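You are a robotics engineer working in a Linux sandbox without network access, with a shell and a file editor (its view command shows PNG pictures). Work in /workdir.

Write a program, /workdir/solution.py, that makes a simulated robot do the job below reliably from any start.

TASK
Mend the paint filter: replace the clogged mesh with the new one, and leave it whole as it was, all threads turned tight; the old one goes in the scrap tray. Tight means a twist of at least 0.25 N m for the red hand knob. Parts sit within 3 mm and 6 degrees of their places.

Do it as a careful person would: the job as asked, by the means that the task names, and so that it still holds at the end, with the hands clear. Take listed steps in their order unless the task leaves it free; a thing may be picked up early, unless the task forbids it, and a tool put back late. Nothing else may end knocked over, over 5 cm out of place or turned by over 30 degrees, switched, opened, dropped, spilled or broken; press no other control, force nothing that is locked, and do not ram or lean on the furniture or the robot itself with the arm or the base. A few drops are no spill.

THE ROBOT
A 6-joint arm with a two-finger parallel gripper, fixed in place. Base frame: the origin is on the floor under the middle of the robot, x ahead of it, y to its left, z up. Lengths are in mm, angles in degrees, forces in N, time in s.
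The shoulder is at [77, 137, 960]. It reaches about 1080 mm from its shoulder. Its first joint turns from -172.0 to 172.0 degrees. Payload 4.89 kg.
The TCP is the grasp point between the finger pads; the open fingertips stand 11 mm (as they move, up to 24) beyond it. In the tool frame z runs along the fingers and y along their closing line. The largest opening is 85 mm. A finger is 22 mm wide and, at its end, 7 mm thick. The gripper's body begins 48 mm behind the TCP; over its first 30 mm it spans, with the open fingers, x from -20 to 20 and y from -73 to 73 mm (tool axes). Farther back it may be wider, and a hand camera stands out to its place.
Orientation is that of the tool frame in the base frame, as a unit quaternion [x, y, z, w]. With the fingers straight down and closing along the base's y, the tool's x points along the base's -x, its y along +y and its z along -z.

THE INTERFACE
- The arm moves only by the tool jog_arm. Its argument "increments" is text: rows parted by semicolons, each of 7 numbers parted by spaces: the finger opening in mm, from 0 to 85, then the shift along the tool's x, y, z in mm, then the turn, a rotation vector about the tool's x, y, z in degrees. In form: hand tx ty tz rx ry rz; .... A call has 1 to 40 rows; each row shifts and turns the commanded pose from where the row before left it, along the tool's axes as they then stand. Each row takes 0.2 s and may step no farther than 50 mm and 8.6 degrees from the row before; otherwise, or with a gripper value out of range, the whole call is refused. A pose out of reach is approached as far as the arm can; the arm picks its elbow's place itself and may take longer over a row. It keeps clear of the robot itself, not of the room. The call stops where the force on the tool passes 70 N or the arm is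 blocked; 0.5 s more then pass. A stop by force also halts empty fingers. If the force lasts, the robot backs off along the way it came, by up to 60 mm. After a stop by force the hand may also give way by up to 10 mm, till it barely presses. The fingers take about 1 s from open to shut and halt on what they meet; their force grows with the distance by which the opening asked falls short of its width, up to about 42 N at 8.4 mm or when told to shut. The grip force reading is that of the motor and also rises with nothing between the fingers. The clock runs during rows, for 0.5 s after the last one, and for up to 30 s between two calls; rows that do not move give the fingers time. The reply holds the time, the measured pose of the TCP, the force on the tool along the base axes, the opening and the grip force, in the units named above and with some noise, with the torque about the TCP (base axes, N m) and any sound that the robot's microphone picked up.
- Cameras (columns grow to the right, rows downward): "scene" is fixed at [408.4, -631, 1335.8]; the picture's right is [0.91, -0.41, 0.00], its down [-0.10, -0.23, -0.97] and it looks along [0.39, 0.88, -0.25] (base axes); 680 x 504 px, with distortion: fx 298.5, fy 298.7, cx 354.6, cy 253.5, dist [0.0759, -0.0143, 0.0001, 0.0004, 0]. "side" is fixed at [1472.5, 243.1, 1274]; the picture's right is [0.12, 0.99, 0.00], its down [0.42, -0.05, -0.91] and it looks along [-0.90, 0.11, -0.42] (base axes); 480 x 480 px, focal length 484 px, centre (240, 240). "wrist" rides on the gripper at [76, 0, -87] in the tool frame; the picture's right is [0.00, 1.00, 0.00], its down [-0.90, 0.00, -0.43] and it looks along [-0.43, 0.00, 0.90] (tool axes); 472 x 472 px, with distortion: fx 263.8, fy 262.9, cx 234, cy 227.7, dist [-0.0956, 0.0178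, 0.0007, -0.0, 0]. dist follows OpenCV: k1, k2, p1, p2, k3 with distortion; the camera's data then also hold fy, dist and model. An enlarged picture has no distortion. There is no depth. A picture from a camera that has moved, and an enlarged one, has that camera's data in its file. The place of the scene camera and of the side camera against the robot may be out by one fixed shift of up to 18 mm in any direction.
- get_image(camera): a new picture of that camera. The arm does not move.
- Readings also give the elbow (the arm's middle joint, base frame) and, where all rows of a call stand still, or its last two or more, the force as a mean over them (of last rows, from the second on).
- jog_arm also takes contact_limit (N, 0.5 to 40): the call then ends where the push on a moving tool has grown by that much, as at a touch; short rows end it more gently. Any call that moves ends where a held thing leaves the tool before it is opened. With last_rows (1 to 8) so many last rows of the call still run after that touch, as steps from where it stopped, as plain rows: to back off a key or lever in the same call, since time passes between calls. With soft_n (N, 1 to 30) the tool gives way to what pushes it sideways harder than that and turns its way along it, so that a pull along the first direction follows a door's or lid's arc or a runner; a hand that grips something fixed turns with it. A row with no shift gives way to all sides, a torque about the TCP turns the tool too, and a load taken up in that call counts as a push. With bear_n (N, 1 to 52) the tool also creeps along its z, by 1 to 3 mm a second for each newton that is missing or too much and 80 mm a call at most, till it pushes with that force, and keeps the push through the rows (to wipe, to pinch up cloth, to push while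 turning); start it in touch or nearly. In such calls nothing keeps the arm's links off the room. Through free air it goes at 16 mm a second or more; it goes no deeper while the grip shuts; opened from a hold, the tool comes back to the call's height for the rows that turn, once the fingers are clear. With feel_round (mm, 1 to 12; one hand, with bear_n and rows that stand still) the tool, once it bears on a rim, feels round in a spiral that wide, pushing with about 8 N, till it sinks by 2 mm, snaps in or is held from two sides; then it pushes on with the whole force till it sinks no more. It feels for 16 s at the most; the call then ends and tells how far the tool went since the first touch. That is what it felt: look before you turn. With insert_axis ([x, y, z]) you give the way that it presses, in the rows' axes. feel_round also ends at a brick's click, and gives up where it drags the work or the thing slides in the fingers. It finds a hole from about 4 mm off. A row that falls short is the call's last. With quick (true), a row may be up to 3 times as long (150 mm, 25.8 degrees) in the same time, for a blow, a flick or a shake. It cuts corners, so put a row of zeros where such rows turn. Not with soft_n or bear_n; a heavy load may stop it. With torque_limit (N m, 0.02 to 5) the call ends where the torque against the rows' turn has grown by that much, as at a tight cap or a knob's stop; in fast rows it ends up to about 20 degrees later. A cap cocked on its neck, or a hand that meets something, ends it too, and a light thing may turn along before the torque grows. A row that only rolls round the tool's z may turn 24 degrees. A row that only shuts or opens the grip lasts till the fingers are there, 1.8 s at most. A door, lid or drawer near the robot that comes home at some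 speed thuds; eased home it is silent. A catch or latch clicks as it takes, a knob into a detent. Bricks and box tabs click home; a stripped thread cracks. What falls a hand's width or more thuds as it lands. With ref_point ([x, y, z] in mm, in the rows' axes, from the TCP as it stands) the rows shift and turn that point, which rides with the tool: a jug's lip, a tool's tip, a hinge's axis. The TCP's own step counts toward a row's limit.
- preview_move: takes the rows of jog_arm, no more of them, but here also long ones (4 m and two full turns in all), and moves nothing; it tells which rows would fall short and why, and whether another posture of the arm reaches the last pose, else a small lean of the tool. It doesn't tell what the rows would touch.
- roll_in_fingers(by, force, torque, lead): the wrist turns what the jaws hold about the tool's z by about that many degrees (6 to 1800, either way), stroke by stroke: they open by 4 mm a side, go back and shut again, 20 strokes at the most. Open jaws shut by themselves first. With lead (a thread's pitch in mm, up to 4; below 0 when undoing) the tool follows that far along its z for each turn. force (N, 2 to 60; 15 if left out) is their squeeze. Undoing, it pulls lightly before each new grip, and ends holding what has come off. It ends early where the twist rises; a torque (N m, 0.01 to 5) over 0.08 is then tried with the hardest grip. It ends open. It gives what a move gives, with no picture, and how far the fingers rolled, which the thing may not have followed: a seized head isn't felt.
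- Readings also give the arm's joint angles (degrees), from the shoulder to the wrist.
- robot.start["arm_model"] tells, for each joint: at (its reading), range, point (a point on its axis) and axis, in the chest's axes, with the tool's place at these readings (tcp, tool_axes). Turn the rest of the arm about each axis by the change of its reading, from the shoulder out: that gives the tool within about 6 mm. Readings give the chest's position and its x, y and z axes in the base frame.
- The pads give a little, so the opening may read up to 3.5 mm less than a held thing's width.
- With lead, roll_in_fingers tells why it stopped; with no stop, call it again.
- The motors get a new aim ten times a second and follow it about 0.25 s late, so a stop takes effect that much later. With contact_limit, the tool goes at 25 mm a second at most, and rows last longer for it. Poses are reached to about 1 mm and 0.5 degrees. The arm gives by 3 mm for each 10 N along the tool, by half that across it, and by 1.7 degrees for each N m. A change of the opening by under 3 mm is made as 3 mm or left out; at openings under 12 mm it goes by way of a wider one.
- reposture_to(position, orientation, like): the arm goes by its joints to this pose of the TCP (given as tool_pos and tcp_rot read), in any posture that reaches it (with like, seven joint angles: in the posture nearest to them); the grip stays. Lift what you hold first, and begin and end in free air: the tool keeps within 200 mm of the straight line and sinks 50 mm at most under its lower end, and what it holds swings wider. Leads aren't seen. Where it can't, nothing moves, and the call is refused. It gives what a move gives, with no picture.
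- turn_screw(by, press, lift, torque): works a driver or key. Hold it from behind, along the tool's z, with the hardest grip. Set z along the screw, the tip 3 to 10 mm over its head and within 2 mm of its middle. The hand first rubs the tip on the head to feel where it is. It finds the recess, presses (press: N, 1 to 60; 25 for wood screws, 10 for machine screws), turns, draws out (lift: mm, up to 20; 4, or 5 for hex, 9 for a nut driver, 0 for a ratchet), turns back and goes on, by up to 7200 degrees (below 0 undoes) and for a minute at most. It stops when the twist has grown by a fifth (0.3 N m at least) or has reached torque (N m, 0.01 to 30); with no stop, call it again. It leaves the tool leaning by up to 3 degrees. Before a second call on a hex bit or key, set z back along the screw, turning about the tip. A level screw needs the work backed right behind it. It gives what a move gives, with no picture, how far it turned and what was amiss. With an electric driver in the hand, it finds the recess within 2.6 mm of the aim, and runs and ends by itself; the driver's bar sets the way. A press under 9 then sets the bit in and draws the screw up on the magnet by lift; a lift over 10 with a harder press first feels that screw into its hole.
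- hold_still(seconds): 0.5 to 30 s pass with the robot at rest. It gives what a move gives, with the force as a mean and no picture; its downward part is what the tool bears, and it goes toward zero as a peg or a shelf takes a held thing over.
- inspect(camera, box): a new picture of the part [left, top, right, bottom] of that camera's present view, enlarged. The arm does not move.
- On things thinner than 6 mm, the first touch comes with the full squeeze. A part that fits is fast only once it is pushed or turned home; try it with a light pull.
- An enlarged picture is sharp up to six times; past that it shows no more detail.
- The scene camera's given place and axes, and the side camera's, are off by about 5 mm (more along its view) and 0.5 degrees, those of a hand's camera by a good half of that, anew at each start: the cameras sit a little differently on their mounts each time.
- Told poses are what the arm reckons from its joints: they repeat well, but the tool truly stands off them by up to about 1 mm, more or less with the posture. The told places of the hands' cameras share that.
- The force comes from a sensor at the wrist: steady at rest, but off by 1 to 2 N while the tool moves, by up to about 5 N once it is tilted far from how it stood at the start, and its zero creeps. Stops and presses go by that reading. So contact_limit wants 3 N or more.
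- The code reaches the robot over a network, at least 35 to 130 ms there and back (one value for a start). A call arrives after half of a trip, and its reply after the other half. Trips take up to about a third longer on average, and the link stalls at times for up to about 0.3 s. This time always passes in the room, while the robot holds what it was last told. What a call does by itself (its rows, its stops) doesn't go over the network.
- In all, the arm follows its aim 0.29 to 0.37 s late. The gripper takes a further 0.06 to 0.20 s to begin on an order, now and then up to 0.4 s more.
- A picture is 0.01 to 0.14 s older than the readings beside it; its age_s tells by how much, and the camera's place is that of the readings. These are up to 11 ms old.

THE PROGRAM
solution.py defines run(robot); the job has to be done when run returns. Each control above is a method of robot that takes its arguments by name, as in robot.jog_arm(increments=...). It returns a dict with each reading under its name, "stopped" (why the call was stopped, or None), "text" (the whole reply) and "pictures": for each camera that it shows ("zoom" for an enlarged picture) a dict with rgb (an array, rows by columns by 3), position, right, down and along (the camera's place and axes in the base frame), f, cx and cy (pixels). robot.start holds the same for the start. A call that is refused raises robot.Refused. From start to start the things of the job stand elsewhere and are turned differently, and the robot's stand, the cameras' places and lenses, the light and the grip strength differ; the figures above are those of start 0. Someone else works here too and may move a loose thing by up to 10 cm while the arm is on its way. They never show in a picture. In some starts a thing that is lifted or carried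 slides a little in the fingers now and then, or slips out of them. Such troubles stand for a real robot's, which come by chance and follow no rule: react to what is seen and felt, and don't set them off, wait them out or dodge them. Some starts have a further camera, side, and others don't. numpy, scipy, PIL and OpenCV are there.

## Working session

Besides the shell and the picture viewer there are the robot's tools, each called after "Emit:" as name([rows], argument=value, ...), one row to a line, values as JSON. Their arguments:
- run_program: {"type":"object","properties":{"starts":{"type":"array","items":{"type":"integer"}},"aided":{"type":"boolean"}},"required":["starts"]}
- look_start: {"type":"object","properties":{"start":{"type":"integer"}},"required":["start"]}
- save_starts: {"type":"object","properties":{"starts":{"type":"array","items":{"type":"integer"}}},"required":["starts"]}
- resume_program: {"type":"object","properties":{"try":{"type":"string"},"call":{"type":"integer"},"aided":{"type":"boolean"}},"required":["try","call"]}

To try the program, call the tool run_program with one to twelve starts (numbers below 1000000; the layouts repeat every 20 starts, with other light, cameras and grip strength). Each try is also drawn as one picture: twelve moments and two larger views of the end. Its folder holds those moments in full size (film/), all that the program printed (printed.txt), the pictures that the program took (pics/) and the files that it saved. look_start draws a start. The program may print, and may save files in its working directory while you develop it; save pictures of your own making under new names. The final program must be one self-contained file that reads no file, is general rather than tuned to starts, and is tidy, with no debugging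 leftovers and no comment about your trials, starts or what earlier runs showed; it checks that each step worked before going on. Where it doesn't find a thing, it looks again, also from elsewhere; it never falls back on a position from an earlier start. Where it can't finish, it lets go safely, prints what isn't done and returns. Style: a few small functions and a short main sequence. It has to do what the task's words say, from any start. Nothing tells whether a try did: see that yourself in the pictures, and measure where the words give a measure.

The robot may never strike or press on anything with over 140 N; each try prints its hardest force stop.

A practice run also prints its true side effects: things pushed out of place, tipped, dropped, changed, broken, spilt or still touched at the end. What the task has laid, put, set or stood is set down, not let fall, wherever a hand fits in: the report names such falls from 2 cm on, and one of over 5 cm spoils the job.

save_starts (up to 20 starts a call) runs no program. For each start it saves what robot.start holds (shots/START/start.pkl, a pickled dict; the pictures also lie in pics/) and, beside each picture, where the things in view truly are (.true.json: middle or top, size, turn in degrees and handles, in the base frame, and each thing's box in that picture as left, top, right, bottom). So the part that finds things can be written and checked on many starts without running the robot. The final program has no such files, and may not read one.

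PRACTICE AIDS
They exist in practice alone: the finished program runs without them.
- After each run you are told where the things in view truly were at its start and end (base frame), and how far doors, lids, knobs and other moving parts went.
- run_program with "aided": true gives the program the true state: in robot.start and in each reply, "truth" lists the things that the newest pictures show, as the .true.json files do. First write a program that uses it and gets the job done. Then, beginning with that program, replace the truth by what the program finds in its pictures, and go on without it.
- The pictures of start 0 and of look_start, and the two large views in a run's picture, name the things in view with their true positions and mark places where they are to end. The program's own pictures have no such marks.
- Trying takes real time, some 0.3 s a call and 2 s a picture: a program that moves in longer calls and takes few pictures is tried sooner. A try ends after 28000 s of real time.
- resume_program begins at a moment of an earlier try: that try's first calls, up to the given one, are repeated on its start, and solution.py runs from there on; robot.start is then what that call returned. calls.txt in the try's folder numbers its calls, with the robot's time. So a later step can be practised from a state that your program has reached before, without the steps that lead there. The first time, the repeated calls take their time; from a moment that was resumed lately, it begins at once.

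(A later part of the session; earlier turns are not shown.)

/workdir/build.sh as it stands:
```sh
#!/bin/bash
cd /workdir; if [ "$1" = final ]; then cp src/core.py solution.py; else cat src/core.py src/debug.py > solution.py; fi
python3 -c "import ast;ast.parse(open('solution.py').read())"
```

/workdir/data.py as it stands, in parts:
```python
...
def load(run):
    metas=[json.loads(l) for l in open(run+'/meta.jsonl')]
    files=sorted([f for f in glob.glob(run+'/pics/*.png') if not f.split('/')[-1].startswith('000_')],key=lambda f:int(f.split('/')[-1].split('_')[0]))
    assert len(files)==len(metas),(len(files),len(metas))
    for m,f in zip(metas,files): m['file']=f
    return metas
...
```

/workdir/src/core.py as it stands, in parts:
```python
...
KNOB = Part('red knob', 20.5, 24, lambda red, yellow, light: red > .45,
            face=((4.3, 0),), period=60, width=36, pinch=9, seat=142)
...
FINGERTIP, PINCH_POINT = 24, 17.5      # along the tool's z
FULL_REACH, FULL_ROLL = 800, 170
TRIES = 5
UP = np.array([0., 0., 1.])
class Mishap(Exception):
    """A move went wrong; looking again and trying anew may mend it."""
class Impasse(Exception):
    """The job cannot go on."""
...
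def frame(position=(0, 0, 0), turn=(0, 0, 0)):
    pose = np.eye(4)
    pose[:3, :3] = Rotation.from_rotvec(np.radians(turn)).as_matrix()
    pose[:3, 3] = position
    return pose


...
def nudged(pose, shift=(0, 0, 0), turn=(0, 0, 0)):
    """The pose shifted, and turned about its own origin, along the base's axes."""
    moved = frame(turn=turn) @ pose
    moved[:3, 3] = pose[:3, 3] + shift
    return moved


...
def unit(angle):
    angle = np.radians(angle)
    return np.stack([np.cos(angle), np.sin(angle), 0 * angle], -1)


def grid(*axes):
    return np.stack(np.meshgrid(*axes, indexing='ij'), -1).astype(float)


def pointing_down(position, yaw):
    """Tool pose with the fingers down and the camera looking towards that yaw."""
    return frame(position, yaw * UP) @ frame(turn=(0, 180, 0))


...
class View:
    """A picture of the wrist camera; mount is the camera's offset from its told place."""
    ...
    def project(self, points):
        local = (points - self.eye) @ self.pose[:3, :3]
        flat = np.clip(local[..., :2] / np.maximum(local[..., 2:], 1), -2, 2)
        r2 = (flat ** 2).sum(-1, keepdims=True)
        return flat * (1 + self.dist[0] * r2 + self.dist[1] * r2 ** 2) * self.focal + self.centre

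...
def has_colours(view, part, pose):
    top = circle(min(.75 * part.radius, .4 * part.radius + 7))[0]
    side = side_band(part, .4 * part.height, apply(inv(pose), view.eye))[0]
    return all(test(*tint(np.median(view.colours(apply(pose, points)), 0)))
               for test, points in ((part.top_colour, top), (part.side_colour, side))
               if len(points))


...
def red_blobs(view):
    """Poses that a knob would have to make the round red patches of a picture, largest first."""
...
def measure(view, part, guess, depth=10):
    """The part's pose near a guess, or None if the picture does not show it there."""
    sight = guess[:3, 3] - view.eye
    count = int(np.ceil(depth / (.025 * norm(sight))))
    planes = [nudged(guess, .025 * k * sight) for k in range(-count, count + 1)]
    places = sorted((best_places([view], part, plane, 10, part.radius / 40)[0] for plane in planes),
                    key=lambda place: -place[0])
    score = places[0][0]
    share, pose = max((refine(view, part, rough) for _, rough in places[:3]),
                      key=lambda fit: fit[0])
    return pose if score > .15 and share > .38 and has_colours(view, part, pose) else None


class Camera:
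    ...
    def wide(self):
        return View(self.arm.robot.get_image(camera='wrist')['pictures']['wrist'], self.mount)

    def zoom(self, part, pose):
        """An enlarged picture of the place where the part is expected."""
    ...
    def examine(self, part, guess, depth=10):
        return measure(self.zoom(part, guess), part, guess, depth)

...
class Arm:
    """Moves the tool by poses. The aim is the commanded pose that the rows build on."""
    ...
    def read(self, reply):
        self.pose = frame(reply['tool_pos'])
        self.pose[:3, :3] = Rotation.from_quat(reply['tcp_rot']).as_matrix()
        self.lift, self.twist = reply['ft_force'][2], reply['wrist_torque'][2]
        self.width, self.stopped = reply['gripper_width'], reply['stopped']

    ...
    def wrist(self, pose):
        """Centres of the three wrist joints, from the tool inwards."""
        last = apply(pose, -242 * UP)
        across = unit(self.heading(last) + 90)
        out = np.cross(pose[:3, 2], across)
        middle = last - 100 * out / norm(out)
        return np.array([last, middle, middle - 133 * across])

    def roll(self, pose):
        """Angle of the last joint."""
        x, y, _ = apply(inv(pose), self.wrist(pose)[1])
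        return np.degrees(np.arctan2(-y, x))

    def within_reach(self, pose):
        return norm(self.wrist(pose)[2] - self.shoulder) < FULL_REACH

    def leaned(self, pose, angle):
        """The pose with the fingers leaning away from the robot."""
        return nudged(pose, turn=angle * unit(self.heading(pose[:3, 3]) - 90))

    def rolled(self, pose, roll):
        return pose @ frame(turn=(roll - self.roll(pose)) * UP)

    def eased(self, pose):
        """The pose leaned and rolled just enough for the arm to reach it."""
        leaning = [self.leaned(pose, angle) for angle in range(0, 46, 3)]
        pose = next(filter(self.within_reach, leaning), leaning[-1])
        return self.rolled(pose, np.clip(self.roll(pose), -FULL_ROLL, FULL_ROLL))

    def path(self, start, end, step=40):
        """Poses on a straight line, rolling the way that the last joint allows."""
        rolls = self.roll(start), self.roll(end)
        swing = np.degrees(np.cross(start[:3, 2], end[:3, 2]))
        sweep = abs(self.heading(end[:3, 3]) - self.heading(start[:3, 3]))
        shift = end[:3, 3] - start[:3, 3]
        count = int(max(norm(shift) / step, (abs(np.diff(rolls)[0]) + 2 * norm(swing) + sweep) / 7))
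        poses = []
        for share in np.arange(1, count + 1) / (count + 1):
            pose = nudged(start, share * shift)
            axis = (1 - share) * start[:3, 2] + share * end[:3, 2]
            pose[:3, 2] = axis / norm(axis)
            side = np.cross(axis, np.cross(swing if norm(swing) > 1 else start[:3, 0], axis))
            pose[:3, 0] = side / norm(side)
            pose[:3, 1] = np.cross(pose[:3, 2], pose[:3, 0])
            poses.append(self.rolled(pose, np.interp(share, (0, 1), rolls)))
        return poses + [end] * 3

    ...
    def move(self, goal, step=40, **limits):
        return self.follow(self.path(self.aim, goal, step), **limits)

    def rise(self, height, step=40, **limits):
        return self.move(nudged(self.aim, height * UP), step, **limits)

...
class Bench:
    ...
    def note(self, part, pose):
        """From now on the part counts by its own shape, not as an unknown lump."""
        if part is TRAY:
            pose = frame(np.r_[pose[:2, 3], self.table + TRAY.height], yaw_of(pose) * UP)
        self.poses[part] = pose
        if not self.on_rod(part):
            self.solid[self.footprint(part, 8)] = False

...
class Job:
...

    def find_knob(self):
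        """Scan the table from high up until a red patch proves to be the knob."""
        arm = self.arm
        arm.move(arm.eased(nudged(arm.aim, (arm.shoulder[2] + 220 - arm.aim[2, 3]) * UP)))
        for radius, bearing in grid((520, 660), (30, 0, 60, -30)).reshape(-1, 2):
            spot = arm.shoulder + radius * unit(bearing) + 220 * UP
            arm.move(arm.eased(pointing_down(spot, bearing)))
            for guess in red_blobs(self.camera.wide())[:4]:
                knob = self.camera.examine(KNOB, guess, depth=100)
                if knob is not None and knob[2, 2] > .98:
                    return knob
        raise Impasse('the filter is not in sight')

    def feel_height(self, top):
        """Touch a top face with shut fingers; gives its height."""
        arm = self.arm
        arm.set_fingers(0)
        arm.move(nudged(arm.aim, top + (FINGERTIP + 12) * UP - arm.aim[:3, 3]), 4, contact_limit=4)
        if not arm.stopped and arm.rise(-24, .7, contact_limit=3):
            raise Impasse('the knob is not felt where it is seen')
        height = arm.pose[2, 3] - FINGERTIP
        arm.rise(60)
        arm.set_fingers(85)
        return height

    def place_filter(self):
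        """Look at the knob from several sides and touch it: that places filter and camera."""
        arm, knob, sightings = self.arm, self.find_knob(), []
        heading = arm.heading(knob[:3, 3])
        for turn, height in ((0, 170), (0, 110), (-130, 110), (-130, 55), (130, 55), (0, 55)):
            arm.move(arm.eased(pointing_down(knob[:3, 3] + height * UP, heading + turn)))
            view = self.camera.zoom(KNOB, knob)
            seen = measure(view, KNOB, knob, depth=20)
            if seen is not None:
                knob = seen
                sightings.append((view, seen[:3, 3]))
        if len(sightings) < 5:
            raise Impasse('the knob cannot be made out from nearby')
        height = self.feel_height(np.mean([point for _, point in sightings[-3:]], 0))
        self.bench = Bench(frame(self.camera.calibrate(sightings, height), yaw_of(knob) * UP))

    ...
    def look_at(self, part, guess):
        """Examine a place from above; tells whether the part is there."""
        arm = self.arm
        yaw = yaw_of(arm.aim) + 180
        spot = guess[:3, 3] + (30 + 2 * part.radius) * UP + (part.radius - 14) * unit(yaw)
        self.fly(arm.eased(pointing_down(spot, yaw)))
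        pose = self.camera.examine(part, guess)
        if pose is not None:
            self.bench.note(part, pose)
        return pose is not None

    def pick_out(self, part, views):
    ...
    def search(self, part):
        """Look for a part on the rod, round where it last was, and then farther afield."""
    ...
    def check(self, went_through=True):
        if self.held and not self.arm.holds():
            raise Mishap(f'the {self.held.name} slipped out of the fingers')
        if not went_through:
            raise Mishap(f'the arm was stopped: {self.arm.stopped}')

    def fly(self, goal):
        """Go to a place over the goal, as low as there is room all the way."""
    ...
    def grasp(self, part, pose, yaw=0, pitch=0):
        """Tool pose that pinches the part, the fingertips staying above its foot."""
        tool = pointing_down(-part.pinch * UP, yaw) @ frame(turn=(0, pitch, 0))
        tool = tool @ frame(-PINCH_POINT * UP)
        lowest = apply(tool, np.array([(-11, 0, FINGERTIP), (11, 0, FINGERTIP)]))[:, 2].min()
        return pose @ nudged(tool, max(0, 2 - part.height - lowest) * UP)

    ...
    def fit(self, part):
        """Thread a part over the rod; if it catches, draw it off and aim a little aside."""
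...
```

View /workdir/tmp/m.png

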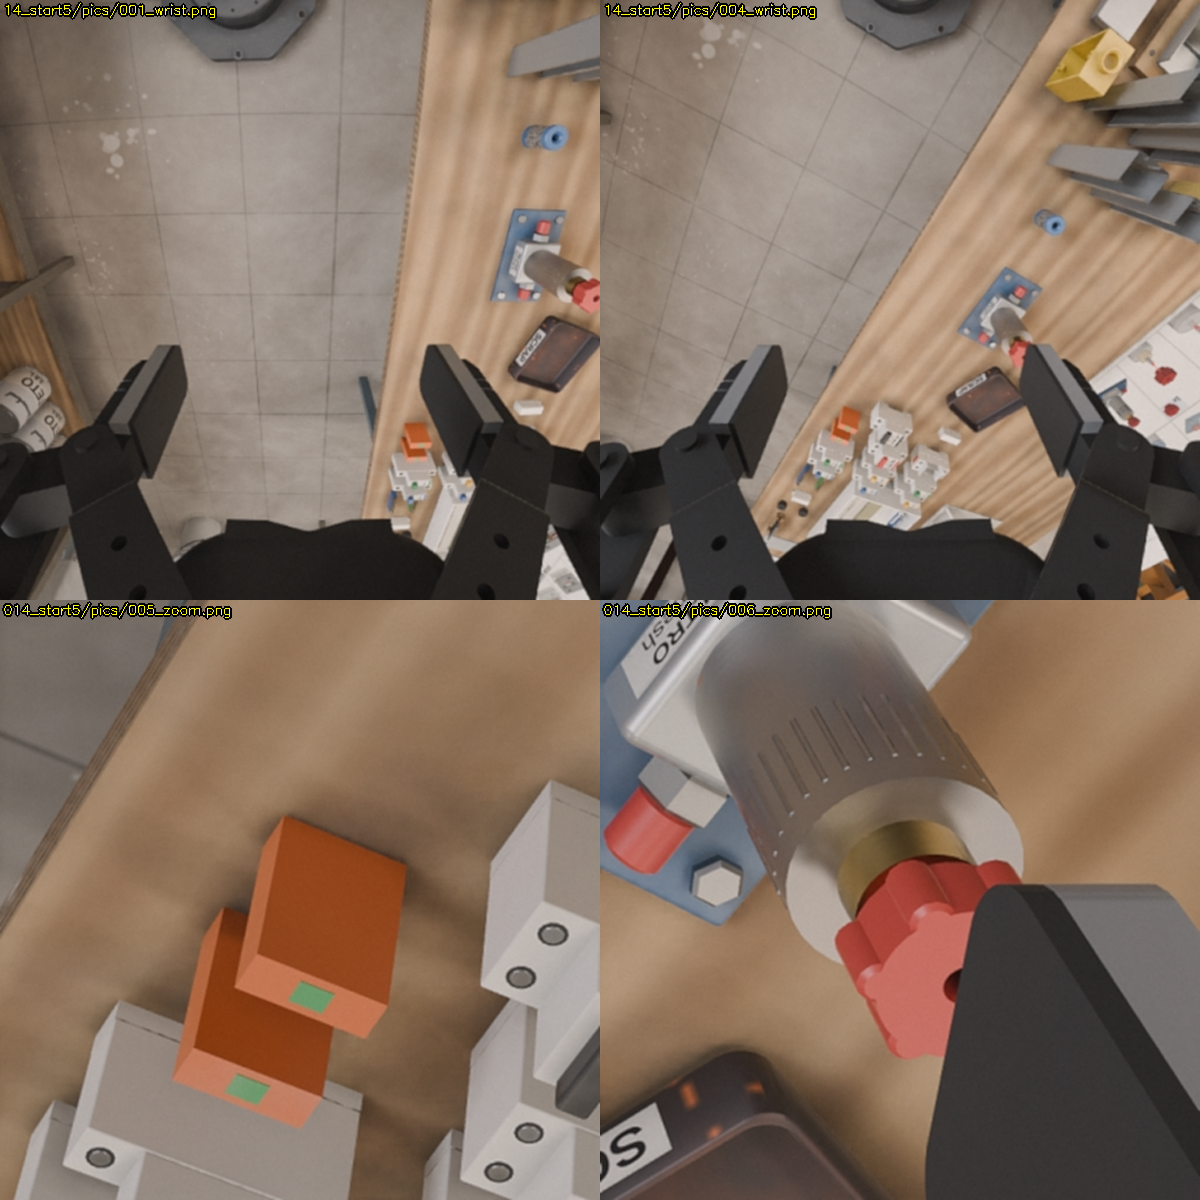

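```bash
cd /workdir && cat > tmp/stats.py <<'EOF'
import re,sys,glob,collections,numpy as np
D=collections.defaultdict(list)
for f in sum([glob.glob(a+'/log.txt') for a in sys.argv[1:]],[]):
    for l in open(f):
        m=re.search(r'^(\d+) +SEE (.*?) (ok|NONE) .* sc ([\d.-]+) q ([\d.]+) ?(err \[(.*)\])?',l)
        if m:
            e=np.array(m[7].split(),float) if m[7] else np.zeros(3)
            D[m[2]].append((m[3],float(m[4]),float(m[5]),e,f.split('/')[1],m[1]))
for k,v in D.items():
    ok=[x for x in v if x[0]=='ok']
    print(k,len(v),'sc',np.percentile([x[1] for x in ok],[0,5,50]).round(2),'q',np.percentile([x[2] for x in ok],[0,5,50]).round(2))
    for x in sorted(ok,key=lambda x:x[2])[:3]: print('     low',x[1:])
    for x in v:
        if x[0]!='ok' and 'start5' not in x[4]: print('     NONE',x[1:])
EOF
python3 tmp/stats.py 'runs/012_*' 'runs/014_*'
for s in 7 15 19; do echo == $s; grep -n -B9 -A9 "Looking again" runs/014_start$s/log.txt | cut -c1-200; done
```

```text
red knob 318 sc [0.2  0.49 0.55] q [0.43 0.83 0.88]
     low (0.2, 0.43, array([ -37.8,  593.5, -272.1]), '014_start5', '7')
     low (0.52, 0.81, array([ 3.4, -0.4,  3.7]), '014_start19', '15')
     low (0.54, 0.81, array([-1.2, -1.3,  0.2]), '014_start4', '318')
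     NONE (0.17, 0.28, array([ 244.2, -150.6,  -20. ]), '014_start2', '5')
scrap tray 24 sc [0.45 0.5  0.61] q [0.62 0.71 0.9 ]
     low (0.45, 0.62, array([-0.7,  0.7, -8.8]), '012_start17', '204')
     low (0.49, 0.71, array([ 0.2, -0.2, -5.8]), '014_start3', '191')
     low (0.6, 0.71, array([  3.7,   1.5, -13.3]), '014_start7', '202')
     NONE (0.14, 0.22, array([0.9, 8.9, 0.4]), '014_start2', '192')
new mesh 55 sc [0.4  0.41 0.48] q [0.72 0.74 0.88]
     low (0.4, 0.72, array([-1.9,  0.1, -0.1]), '014_start0', '238')
     low (0.42, 0.73, array([-1.4,  0.4, -1.7]), '012_start17', '242')
     low (0.42, 0.73, array([-0.1,  0. , -0.5]), '014_start7', '249')
     NONE (0.58, 0.83, array([ 0.3,  0.1, -1.2]), '014_start7', '212')
     NONE (0.59, 0.82, array([ 0.5, -0.2, -0.2]), '014_start7', '215')
brass collar 92 sc [0.46 0.48 0.56] q [0.71 0.74 0.91]
     low (0.46, 0.71, array([ 0.7,  1.1, -0.8]), '014_start19', '129')
     low (0.48, 0.73, array([-0. ,  0.4, -0.5]), '014_start3', '129')
     low (0.48, 0.73, array([ 1.4, -0.8, -0. ]), '014_start15', '129')
     NONE (0.27, 0.28, array([-5.5, -1.4, 18.9]), '014_start19', '135')
     NONE (0.13, 0.03, array([-56. ,  55.3,  11.4]), '014_start15', '282')
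     NONE (0.06, 0.01, array([-41.1,  65.8,  12.5]), '014_start15', '285')
housing 86 sc [0.4  0.44 0.6 ] q [0.77 0.79 0.92]
     low (0.46, 0.77, array([-0.9,  0.1, -2. ]), '012_start17', '150')
     low (0.44, 0.77, array([-1.2,  1.2, -0.7]), '014_start2', '149')
     low (0.44, 0.78, array([ 1.7,  1. , -1.7]), '012_start8', '150')
pressure ring 85 sc [0.46 0.48 0.53] q [0.75 0.77 0.88]
     low (0.55, 0.75, array([-0.1,  0.4, -0.6]), '014_start3', '167')
     low (0.54, 0.75, array([-2. ,  0.1,  0. ]), '014_start0', '258')
     low (0.51, 0.76, array([-0.1, -0.1, -0.4]), '014_start3', '242')
clogged mesh 43 sc [0.35 0.36 0.4 ] q [0.67 0.67 0.85]
     low (0.39, 0.67, array([ 0.8,  1.2, -1. ]), '014_start19', '201')
     low (0.41, 0.67, array([-1. , -1.1, -0.6]), '014_start4', '186')
     low (0.37, 0.67, array([-1.4, -0.1,  0. ]), '014_start0', '183')
== 7
223-204 435s fit/pick/reach_for/travel/fly [674.9 238.3 980.1] tilt 24.3 j6 124.2 F [ 0.9  1.  -0.1] T -0.02 w 48.0  
224-205 438s fit/pick/reach_for/travel [675.4 238.3 824.8] tilt 24.3 j6 124.2 F [0.8 0.8 0.4] T -0.01 w 48.0  
225-206    SEE new mesh ok [674.1 231.9 784.4] off [0.6 0.5 0.4] turn [-0.1  0.  -0.1] sc 0.58 q 0.91 err [ 0.1  0.9 -0.6]
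226-207 440s fit/pick/reach_for [676.1 239.  815.5] tilt 24.1 j6 124.3 F [ 0.6  1.1 -0.1] T 0.01 w 48.0  
227-208 442s fit/pick/reach_for [676.2 238.9 792.2] tilt 24.1 j6 124.3 F [0.7 1.4 0.5] T 0.0 w 48.0  
228-209    SEE new mesh ok [674.2 231.6 784.1] off [ 0.1 -0.3 -0.3] turn [-0.1  0.1 -0.1] sc 0.59 q 0.85 err [ 0.2  0.6 -0.9]
229-210 444s fit/pick/close_on/set_fingers [676.2 239.  792.4] tilt 24.1 j6 124.3 F [0.4 1.4 0.5] T 0.03 w 30.0  
230-211 446s fit/pick/rise [676.3 238.9 817.1] tilt 24.1 j6 124.3 F [ 1.   1.  -0.3] T -0.03 w 30.0  
231-212    SEE new mesh NONE [675.3 231.2 808.8] off [ 1.1 -0.3 -0.1] turn [-0.2  0.  -0.1] sc 0.58 q 0.83 err [ 0.3  0.1 -1.2]
232:## Looking again: the new mesh cannot be made out in the fingers.
233-   PLAN new mesh [613.2 262.5 792.4] roll 98 tilt 24 gap 30
234-213 451s let_go/park/set_down/carry_to/travel/fly [612.5 262.6 857.4] tilt 23.8 j6 97.5 F [ 0.4  0.8 -0.5] T -0.02 w 30.0  
235-214 452s let_go/park/set_down/carry_to/travel [612.3 262.5 817.9] tilt 23.8 j6 97.5 F [0.2 1.6 0.2] T -0.01 w 30.0  
236-215    SEE new mesh NONE [615.6 254.8 809.8] off [ 1.4 -0.3  0.2] turn [ 0.   0.1 29.9] sc 0.59 q 0.82 err [ 0.5 -0.2 -0.2]
237-216 456s let_go/rise [613.2 262.4 792.4] tilt 23.9 j6 97.5 F [0.7 2.  0.4] T -0.04 w 30.0 stopped in row 11: the force on the tool changed by as much  
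238-217 457s let_go/release/set_fingers [613.2 262.4 792.4] tilt 23.9 j6 97.5 F [0.4 1.7 0.2] T -0.03 w 48.8  
239-218 459s let_go [613.4 262.8 836.9] tilt 23.9 j6 97.5 F [ 0.5  1.4 -0.4] T -0.03 w 48.8  
240-219 463s locate/look_at/fly [615.3 254.5 874.6] tilt 0.3 j6 87.0 F [-0.3  0.  -0.1] T 0.01 w 48.8  
241-220    SEE new mesh ok [616.2 255.  784.1] off [ 1.  -0.1  0. ] turn [-0.  0. 30.] sc 0.58 q 0.92 err [ 0.1 -0.  -0.9]
== 15
301-276 568s let_go [732.5  10.6 883.8] tilt 0.3 j6 4.7 F [ 0.7 -0.3 -0.5] T 0.01 w 65.9  
302-277 570s locate/look_at/fly [742.1   7.6 920.3] tilt 0.3 j6 4.6 F [ 0.5 -0.8 -0.3] T 0.02 w 65.9  
303-278    SEE housing ok [732.7  10.3 840.7] off [-0.3  0.  -0.1] turn [  0.   -0.2 -75.2] sc 0.54 q 0.87 err [ 1.8 -0.7 -0.3]
304-## Done: fit the housing
305-   PLAN brass collar [883.   24.6 761.4] roll -38 tilt 0 gap 36
306-279 572s fit/pick/reach_for/set_fingers [743.1   7.5 919.3] tilt 0.3 j6 4.4 F [ 0.6 -0.5 -0.7] T 0.02 w 44.8  
307-280 576s fit/pick/reach_for/travel/fly [882.7  24.1 919.4] tilt 0.3 j6 -37.7 F [ 0.5 -0.6 -0.6] T 0.01 w 44.8  
308-281 578s fit/pick/reach_for/travel [883.6  24.  790.1] tilt 0.2 j6 -37.7 F [ 1.  -0.6  0.1] T 0.01 w 44.8  
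309-282    SEE brass collar NONE [872.1  12.9 758.4] off [-11.  -11.7  11.5] turn [ 4.  -1.4 60.3] sc 0.13 q 0.03 err [-56.   55.3  11.4]
310:## Looking again: the brass collar is not where it was.
311-283 580s let_go [883.3  24.1 834.8] tilt 0.2 j6 -37.7 F [ 0.8 -0.4 -0.7] T -0.01 w 44.8  
312-284 583s locate/look_at/fly [883.3  24.1 834.8] tilt 0.2 j6 -37.7 F [ 0.5 -0.8 -0.5] T 0.0 w 44.8  
313-285    SEE brass collar NONE [886.9  23.8 759.5] off [ 3.8 -0.7 12.6] turn [-0.  -0.  60.2] sc 0.06 q 0.01 err [-41.1  65.8  12.5]
314-286 591s locate/search/survey/fly [1011.1  -53.  1094.8] tilt 30.0 j6 -160.5 F [ 0.   0.4 -0.5] T -0.04 w 44.8  
315-288 596s locate/search/survey/fly [ 890.4   -5.2 1095.9] tilt 3.0 j6 -114.1 F [ 1.3 -0.3 -0.1] T 0.0 w 44.8  
316-290 600s locate/search/survey/fly [ 807.2 -105.7 1094.9] tilt 0.2 j6 -78.0 F [ 1.  -0.5 -0.5] T 0.01 w 44.8  
317-292 604s locate/search/survey/fly [ 853.8   16.6 1095.6] tilt 0.1 j6 -23.5 F [ 0.7 -0.9 -0.4] T 0.01 w 44.8  
318-294 608s locate/search/survey/fly [ 753.1   99.8 1095.4] tilt 0.1 j6 27.4 F [ 1.2 -0.3  0. ] T 0.0 w 44.8  
319-296 612s locate/search/survey/fly [ 874.7   53.3 1095.3] tilt 3.0 j6 69.1 F [ 0.9 -0.7 -0.2] T 0.03 w 44.8  
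== 19
122-123 264s take_off/pick/reach_for/set_fingers [761.3 499.4 829.5] tilt 0.3 j6 -3.3 F [ 0.1  0.  -0.1] T 0.01 w 45.6  
123-124 268s take_off/pick/reach_for/travel/fly [710.1 375.7 914.2] tilt 0.4 j6 4.8 F [-0.1  0.1  0.1] T 0.01 w 45.6  
124-125 269s take_off/pick/reach_for/travel [710.3 376.1 894.8] tilt 0.3 j6 5.4 F [0.5 0.1 0.1] T 0.01 w 45.6  
125-126    SEE brass collar ok [710.8 375.9 852.1] off [-0.1 -0.  -0.1] turn [ 0.  -0.3 -0.2] sc 0.55 q 0.78 err [ 0.8  0.9 -0.9]
126-127 271s take_off/pick/reach_for [710.4 376.  884.2] tilt 0.3 j6 5.4 F [0.3 0.5 0.3] T 0.02 w 45.6  
127-128 273s take_off/pick/reach_for [710.2 376.1 865.9] tilt 0.3 j6 5.4 F [0.1 0.  0.3] T 0.03 w 45.6  
128-129    SEE brass collar ok [710.7 376.1 852.2] off [-0.1  0.2  0.1] turn [-0.  -0.1 -0.2] sc 0.46 q 0.71 err [ 0.7  1.1 -0.8]
129-130 274s take_off/pick/close_on/set_fingers [710.3 375.8 866. ] tilt 0.5 j6 5.2 F [ 0.7 -0.9  0.1] T 0.02 w 26.0  
130-131 276s take_off/pick/rise [710.2 375.8 893.1] tilt 0.6 j6 5.2 F [0.3 0.4 0.1] T 0.01 w 14.4 stopped in row 6: the held thing left the tool; the commande 
131:## Looking again: the brass collar slipped out of the fingers.
132-132 278s let_go/release/set_fingers [710.2 375.8 893.1] tilt 0.6 j6 5.2 F [ 0.   0.1 -0.3] T 0.01 w 45.6  
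133-133 280s let_go [710.  375.7 937.7] tilt 0.6 j6 5.2 F [-0.1  0.  -0.2] T 0.01 w 45.6  
134-134 282s locate/look_at/fly [710.1 375.8 937.7] tilt 0.3 j6 5.3 F [ 0.5 -0.1 -0.2] T 0.01 w 45.6  
135-135    SEE brass collar NONE [704.3 373.5 871.9] off [-6.3 -2.6 -7.3] turn [ 0.5 -2.3 -0.2] sc 0.27 q 0.28 err [-5.5 -1.4 18.9]
136-136 284s locate/search/look_at/fly [710.1 375.8 937.7] tilt 0.3 j6 5.3 F [ 0.6  0.2 -0.3] T 0.0 w 45.6  
137-137    SEE brass collar ok [710.7 375.9 852.2] off [-0.2 -0.  -0. ] turn [ 0.  -0.4 -0.2] sc 0.62 q 0.83 err [ 0.8  0.9 -0.8]
138-   PLAN brass collar [710.6 375.9 866.7] roll 5 tilt 0 gap 73
139-138 286s take_off/pick/reach_for/set_fingers [710.1 375.8 937.7] tilt 0.3 j6 5.3 F [ 0.8  0.2 -0.3] T 0.0 w 45.6  
140-139 288s take_off/pick/reach_for/travel/fly [711.  375.8 938.1] tilt 0.4 j6 5.3 F [ 0.5 -0.2 -0.4] T 0.01 w 45.6  
```

```bash
cd /workdir && cat > tmp/ed.py <<'EOF'
class Ed:
    def __init__(s,p='src/core.py'): s.p=p; s.s=open(p).read()
    def rep(s,a,b,n=1):
        assert s.s.count(a)==n,(a,s.s.count(a))
        s.s=s.s.replace(a,b)
    def between(s,a,b,new):
        i=s.s.index(a); j=s.s.index(b,i); s.s=s.s[:i]+new+s.s[j:]
    def save(s): open(s.p,'w').write(s.s)
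EOF
python3 - <<'EOF'
import sys; sys.path.insert(0,'tmp')
from ed import Ed
e=Ed()
e.rep("FULL_REACH, FULL_ROLL = 800, 170","FULL_REACH, FULL_ROLL, FULL_LEAN = 800, 170, 28")
e.rep("return pose if score > .15 and share > .38 and has_colours(view, part, pose) else None","return pose if score > .22 and share > .5 else None")
e.between("    def leaned(self","    def rolled(",'''    def leaned(self, pose, angle, pivot=None):
        """The pose with the fingers leaning away from the robot, turned about the TCP or a pivot."""
        pivot = pose[:3, 3] if pivot is None else pivot
        return frame(pivot, angle * unit(self.heading(pose[:3, 3]) - 90)) @ frame(-pivot) @ pose

''')
e.between("    def eased(self","    def path(",'''    def eased(self, pose, pivot=None):
        """The pose leaned, drawn in and rolled just enough for the arm to reach it."""
        for _ in range(200):
            outward = unit(self.heading(pose[:3, 3]))
            if self.within_reach(pose):
                break
            if pose[:3, 2] @ outward < np.sin(np.radians(FULL_LEAN)):
                pose = self.leaned(pose, 3, pivot)
            else:
                pose = nudged(pose, -5 * outward)
        return self.rolled(pose, np.clip(self.roll(pose), -FULL_ROLL, FULL_ROLL))

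''')
e.between("    def find_knob(self","    def feel_height(",'''    def hover(self, point, height, turn=0):
        """Hold the hand over a point, with no regard to what stands on the table."""
        pose = pointing_down(point + height * UP, self.arm.heading(point) + turn)
        self.check(self.arm.move(self.arm.eased(pose, point)))

    def find_knob(self):
        """Scan the table from high up until a red patch looks like the knob from two places."""
        arm, camera = self.arm, self.camera
        level = arm.shoulder[2] + 220
        arm.rise(level - arm.aim[2, 3])
        for bearing, radius in grid((30, 55, 5, -20, 80), (520, 680)).reshape(-1, 2):
            self.hover(arm.shoulder + radius * unit(bearing), level - arm.shoulder[2], 15)
            fits = (camera.examine(KNOB, blob, depth=100) for blob in red_blobs(camera.wide())[:4])
            knob = next((fit for fit in fits if fit is not None and fit[2, 2] > .98), None)
            if knob is not None and arm.within_reach(self.grasp(KNOB, knob)):
                self.hover(knob[:3, 3], level - knob[2, 3])
                knob = camera.examine(KNOB, knob, depth=20)
                if knob is not None:
                    return knob
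        raise Impasse('the filter is not in sight')

''')
e.rep('''        arm, knob, sightings = self.arm, self.find_knob(), []
        heading = arm.heading(knob[:3, 3])
        for turn, height in ((0, 170), (0, 110), (-130, 110), (-130, 55), (130, 55), (0, 55)):
            arm.move(arm.eased(pointing_down(knob[:3, 3] + height * UP, heading + turn)))
''','''        knob, sightings = self.find_knob(), []
        for turn, height in ((0, 170), (0, 110), (-130, 110), (-130, 55), (130, 55), (0, 55)):
            self.hover(knob[:3, 3], height, turn)
''')
e.rep('''        self.fly(arm.eased(pointing_down(spot, yaw)))
        pose = self.camera.examine(part, guess)
        if pose is not None:
            self.bench.note(part, pose)
        return pose is not None
''','''        self.fly(arm.eased(pointing_down(spot, yaw), guess[:3, 3]))
        view = self.camera.zoom(part, guess)
        pose = measure(view, part, guess)
        if pose is None or not has_colours(view, part, pose):
            return False
        self.bench.note(part, pose)
        return True
''')
e.rep("raise Mishap(f'the arm was stopped: {self.arm.stopped}')","""raise Mishap(f'the arm did not get through ({self.arm.stopped or "it fell short"})')""")
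e.save()
EOF
./build.sh; cat > tmp/scan.py <<'EOF'
import sys,pickle,json,numpy as np
sys.path.insert(0,'src'); import core as c
class R: pass
for s in range(20):
    st=pickle.load(open(f'shots/{s}/start.pkl','rb')); r=R(); r.start=st
    arm=c.Arm(r)
    T=[]
    import glob
    for f in glob.glob(f'shots/{s}/pics/*.true.json'):
        j=json.load(open(f)); T+= [v for v in j.values() if isinstance(v,list)][0]
    d={t['name']:t for t in T}
    k=np.array(d['red hand knob']['centre'])+[0,0,12]
    v=c.View(st['pictures']['wrist'],np.zeros(6)); cam=np.linalg.inv(arm.pose)@v.pose
    out=[]
    for b,rad in c.grid((30,55,5,-20,80),(520,680)).reshape(-1,2)[:6]:
        p=arm.shoulder+rad*c.unit(b)
        pose=arm.eased(c.pointing_down(p+220*c.UP,arm.heading(p)+15),p)
        v.pose=pose@cam; v.eye=v.pose[:3,3]
        out.append(v.project(k).round().astype(int).tolist())
    rel=k-arm.shoulder
    print(s,arm.shoulder.round(),arm.pose[:3,3].round(),'r %.0f b %.0f'%(np.hypot(*rel[:2]),np.degrees(np.arctan2(rel[1],rel[0]))),arm.within_reach(c.pointing_down(k+8*c.UP,0)),round(np.linalg.norm(arm.wrist(c.pointing_down(k+8*c.UP,0))[2]-arm.shoulder)),out)
EOF
python3 tmp/scan.py
```

```text
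0 [ 60.  -0. 960.] [ 555.   73. 1070.] r 708 b 32 True 618 [[248, 268], [249, 181], [74, 240], [47, 134], [420, 230], [447, 147]]
1 [ 60.  -0. 960.] [ 559.  -42. 1146.] r 708 b 32 True 618 [[247, 268], [249, 180], [74, 239], [47, 133], [420, 230], [448, 147]]
2 [ 60.   0. 960.] [ 325.  451. 1138.] r 805 b 36 True 714 [[278, 308], [281, 237], [97, 291], [71, 204], [457, 257], [484, 188]]
3 [ 60.   0. 960.] [ 560.   34. 1083.] r 725 b 46 True 635 [[348, 262], [365, 181], [172, 271], [161, 181], [520, 183], [565, 97]]
4 [ 60.  -0. 960.] [ 520.  209. 1137.] r 666 b 34 True 577 [[264, 247], [270, 153], [93, 224], [72, 113], [432, 202], [463, 113]]
5 [ 60.   0. 960.] [ 516.  173. 1121.] r 760 b 44 True 670 [[331, 282], [344, 207], [153, 285], [137, 198], [506, 211], [543, 134]]
6 [ 60.  -0. 960.] [ 567.  311. 1091.] r 692 b 49 True 602 [[368, 240], [389, 154], [195, 258], [188, 163], [537, 152], [593, 56]]
7 [ 60.  -0. 960.] [ 558.   71. 1142.] r 708 b 32 True 618 [[248, 267], [250, 179], [74, 238], [48, 131], [421, 228], [449, 145]]
8 [ 60.   0. 960.] [ 556.   68. 1054.] r 654 b 47 True 566 [[346, 226], [365, 133], [176, 236], [167, 133], [510, 147], [559, 47]]
9 [ 60.   0. 960.] [ 356.  349. 1131.] r 666 b 34 True 577 [[262, 246], [268, 151], [92, 224], [69, 112], [431, 201], [461, 111]]
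10 [ 60.  -0. 960.] [ 512.  180. 1075.] r 765 b 38 True 675 [[293, 290], [300, 214], [115, 278], [92, 188], [469, 234], [500, 159]]
11 [ 60.   0. 960.] [ 553.   21. 1090.] r 690 b 44 True 600 [[328, 249], [343, 161], [155, 251], [141, 152], [497, 178], [537, 89]]
12 [ 60.   0. 960.] [ 534.   62. 1158.] r 586 b 40 True 499 [[298, 197], [313, 89], [135, 190], [124, 68], [456, 139], [496, 32]]
13 [ 60.  -0. 960.] [ 218.  533. 1084.] r 765 b 38 True 675 [[294, 290], [301, 214], [116, 279], [93, 188], [470, 234], [501, 159]]
14 [ 60.  -0. 960.] [ 185.  529. 1116.] r 725 b 46 True 635 [[349, 261], [366, 181], [174, 271], [162, 181], [521, 182], [566, 97]]
15 [ 60.  -0. 960.] [ 368.  235. 1081.] r 672 b 1 True 583 [[37, 204], [6, 83], [-147, 77], [-363, -243], [206, 249], [202, 151]]
16 [ 60.   0. 960.] [ 586.  100. 1104.] r 690 b 44 True 600 [[327, 250], [342, 163], [154, 252], [140, 153], [495, 180], [535, 91]]
17 [ 60.  -0. 960.] [ 465.  -65. 1063.] r 695 b 38 True 606 [[288, 259], [296, 171], [115, 246], [94, 143], [458, 204], [491, 119]]
18 [ 60.  -0. 960.] [ 508.  390. 1077.] r 836 b 39 True 744 [[298, 316], [303, 250], [115, 306], [91, 226], [479, 258], [508, 192]]
19 [ 60.  -0. 960.] [ 435.  332. 1076.] r 751 b 30 True 660 [[233, 286], [230, 205], [56, 252], [25, 150], [410, 253], [434, 176]]
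```

```bash
cd /workdir && python3 - <<'EOF'
import sys; sys.path.insert(0,'tmp')
from ed import Ed
e=Ed()
e.rep("(520, 680)","(680, 520)")
e.rep("        arm.rise(level - arm.aim[2, 3])\n","        arm.move(arm.eased(nudged(arm.aim, (level - arm.aim[2, 3]) * UP)))\n")
e.save()
EOF
./build.sh
```

```text
(no output)
```

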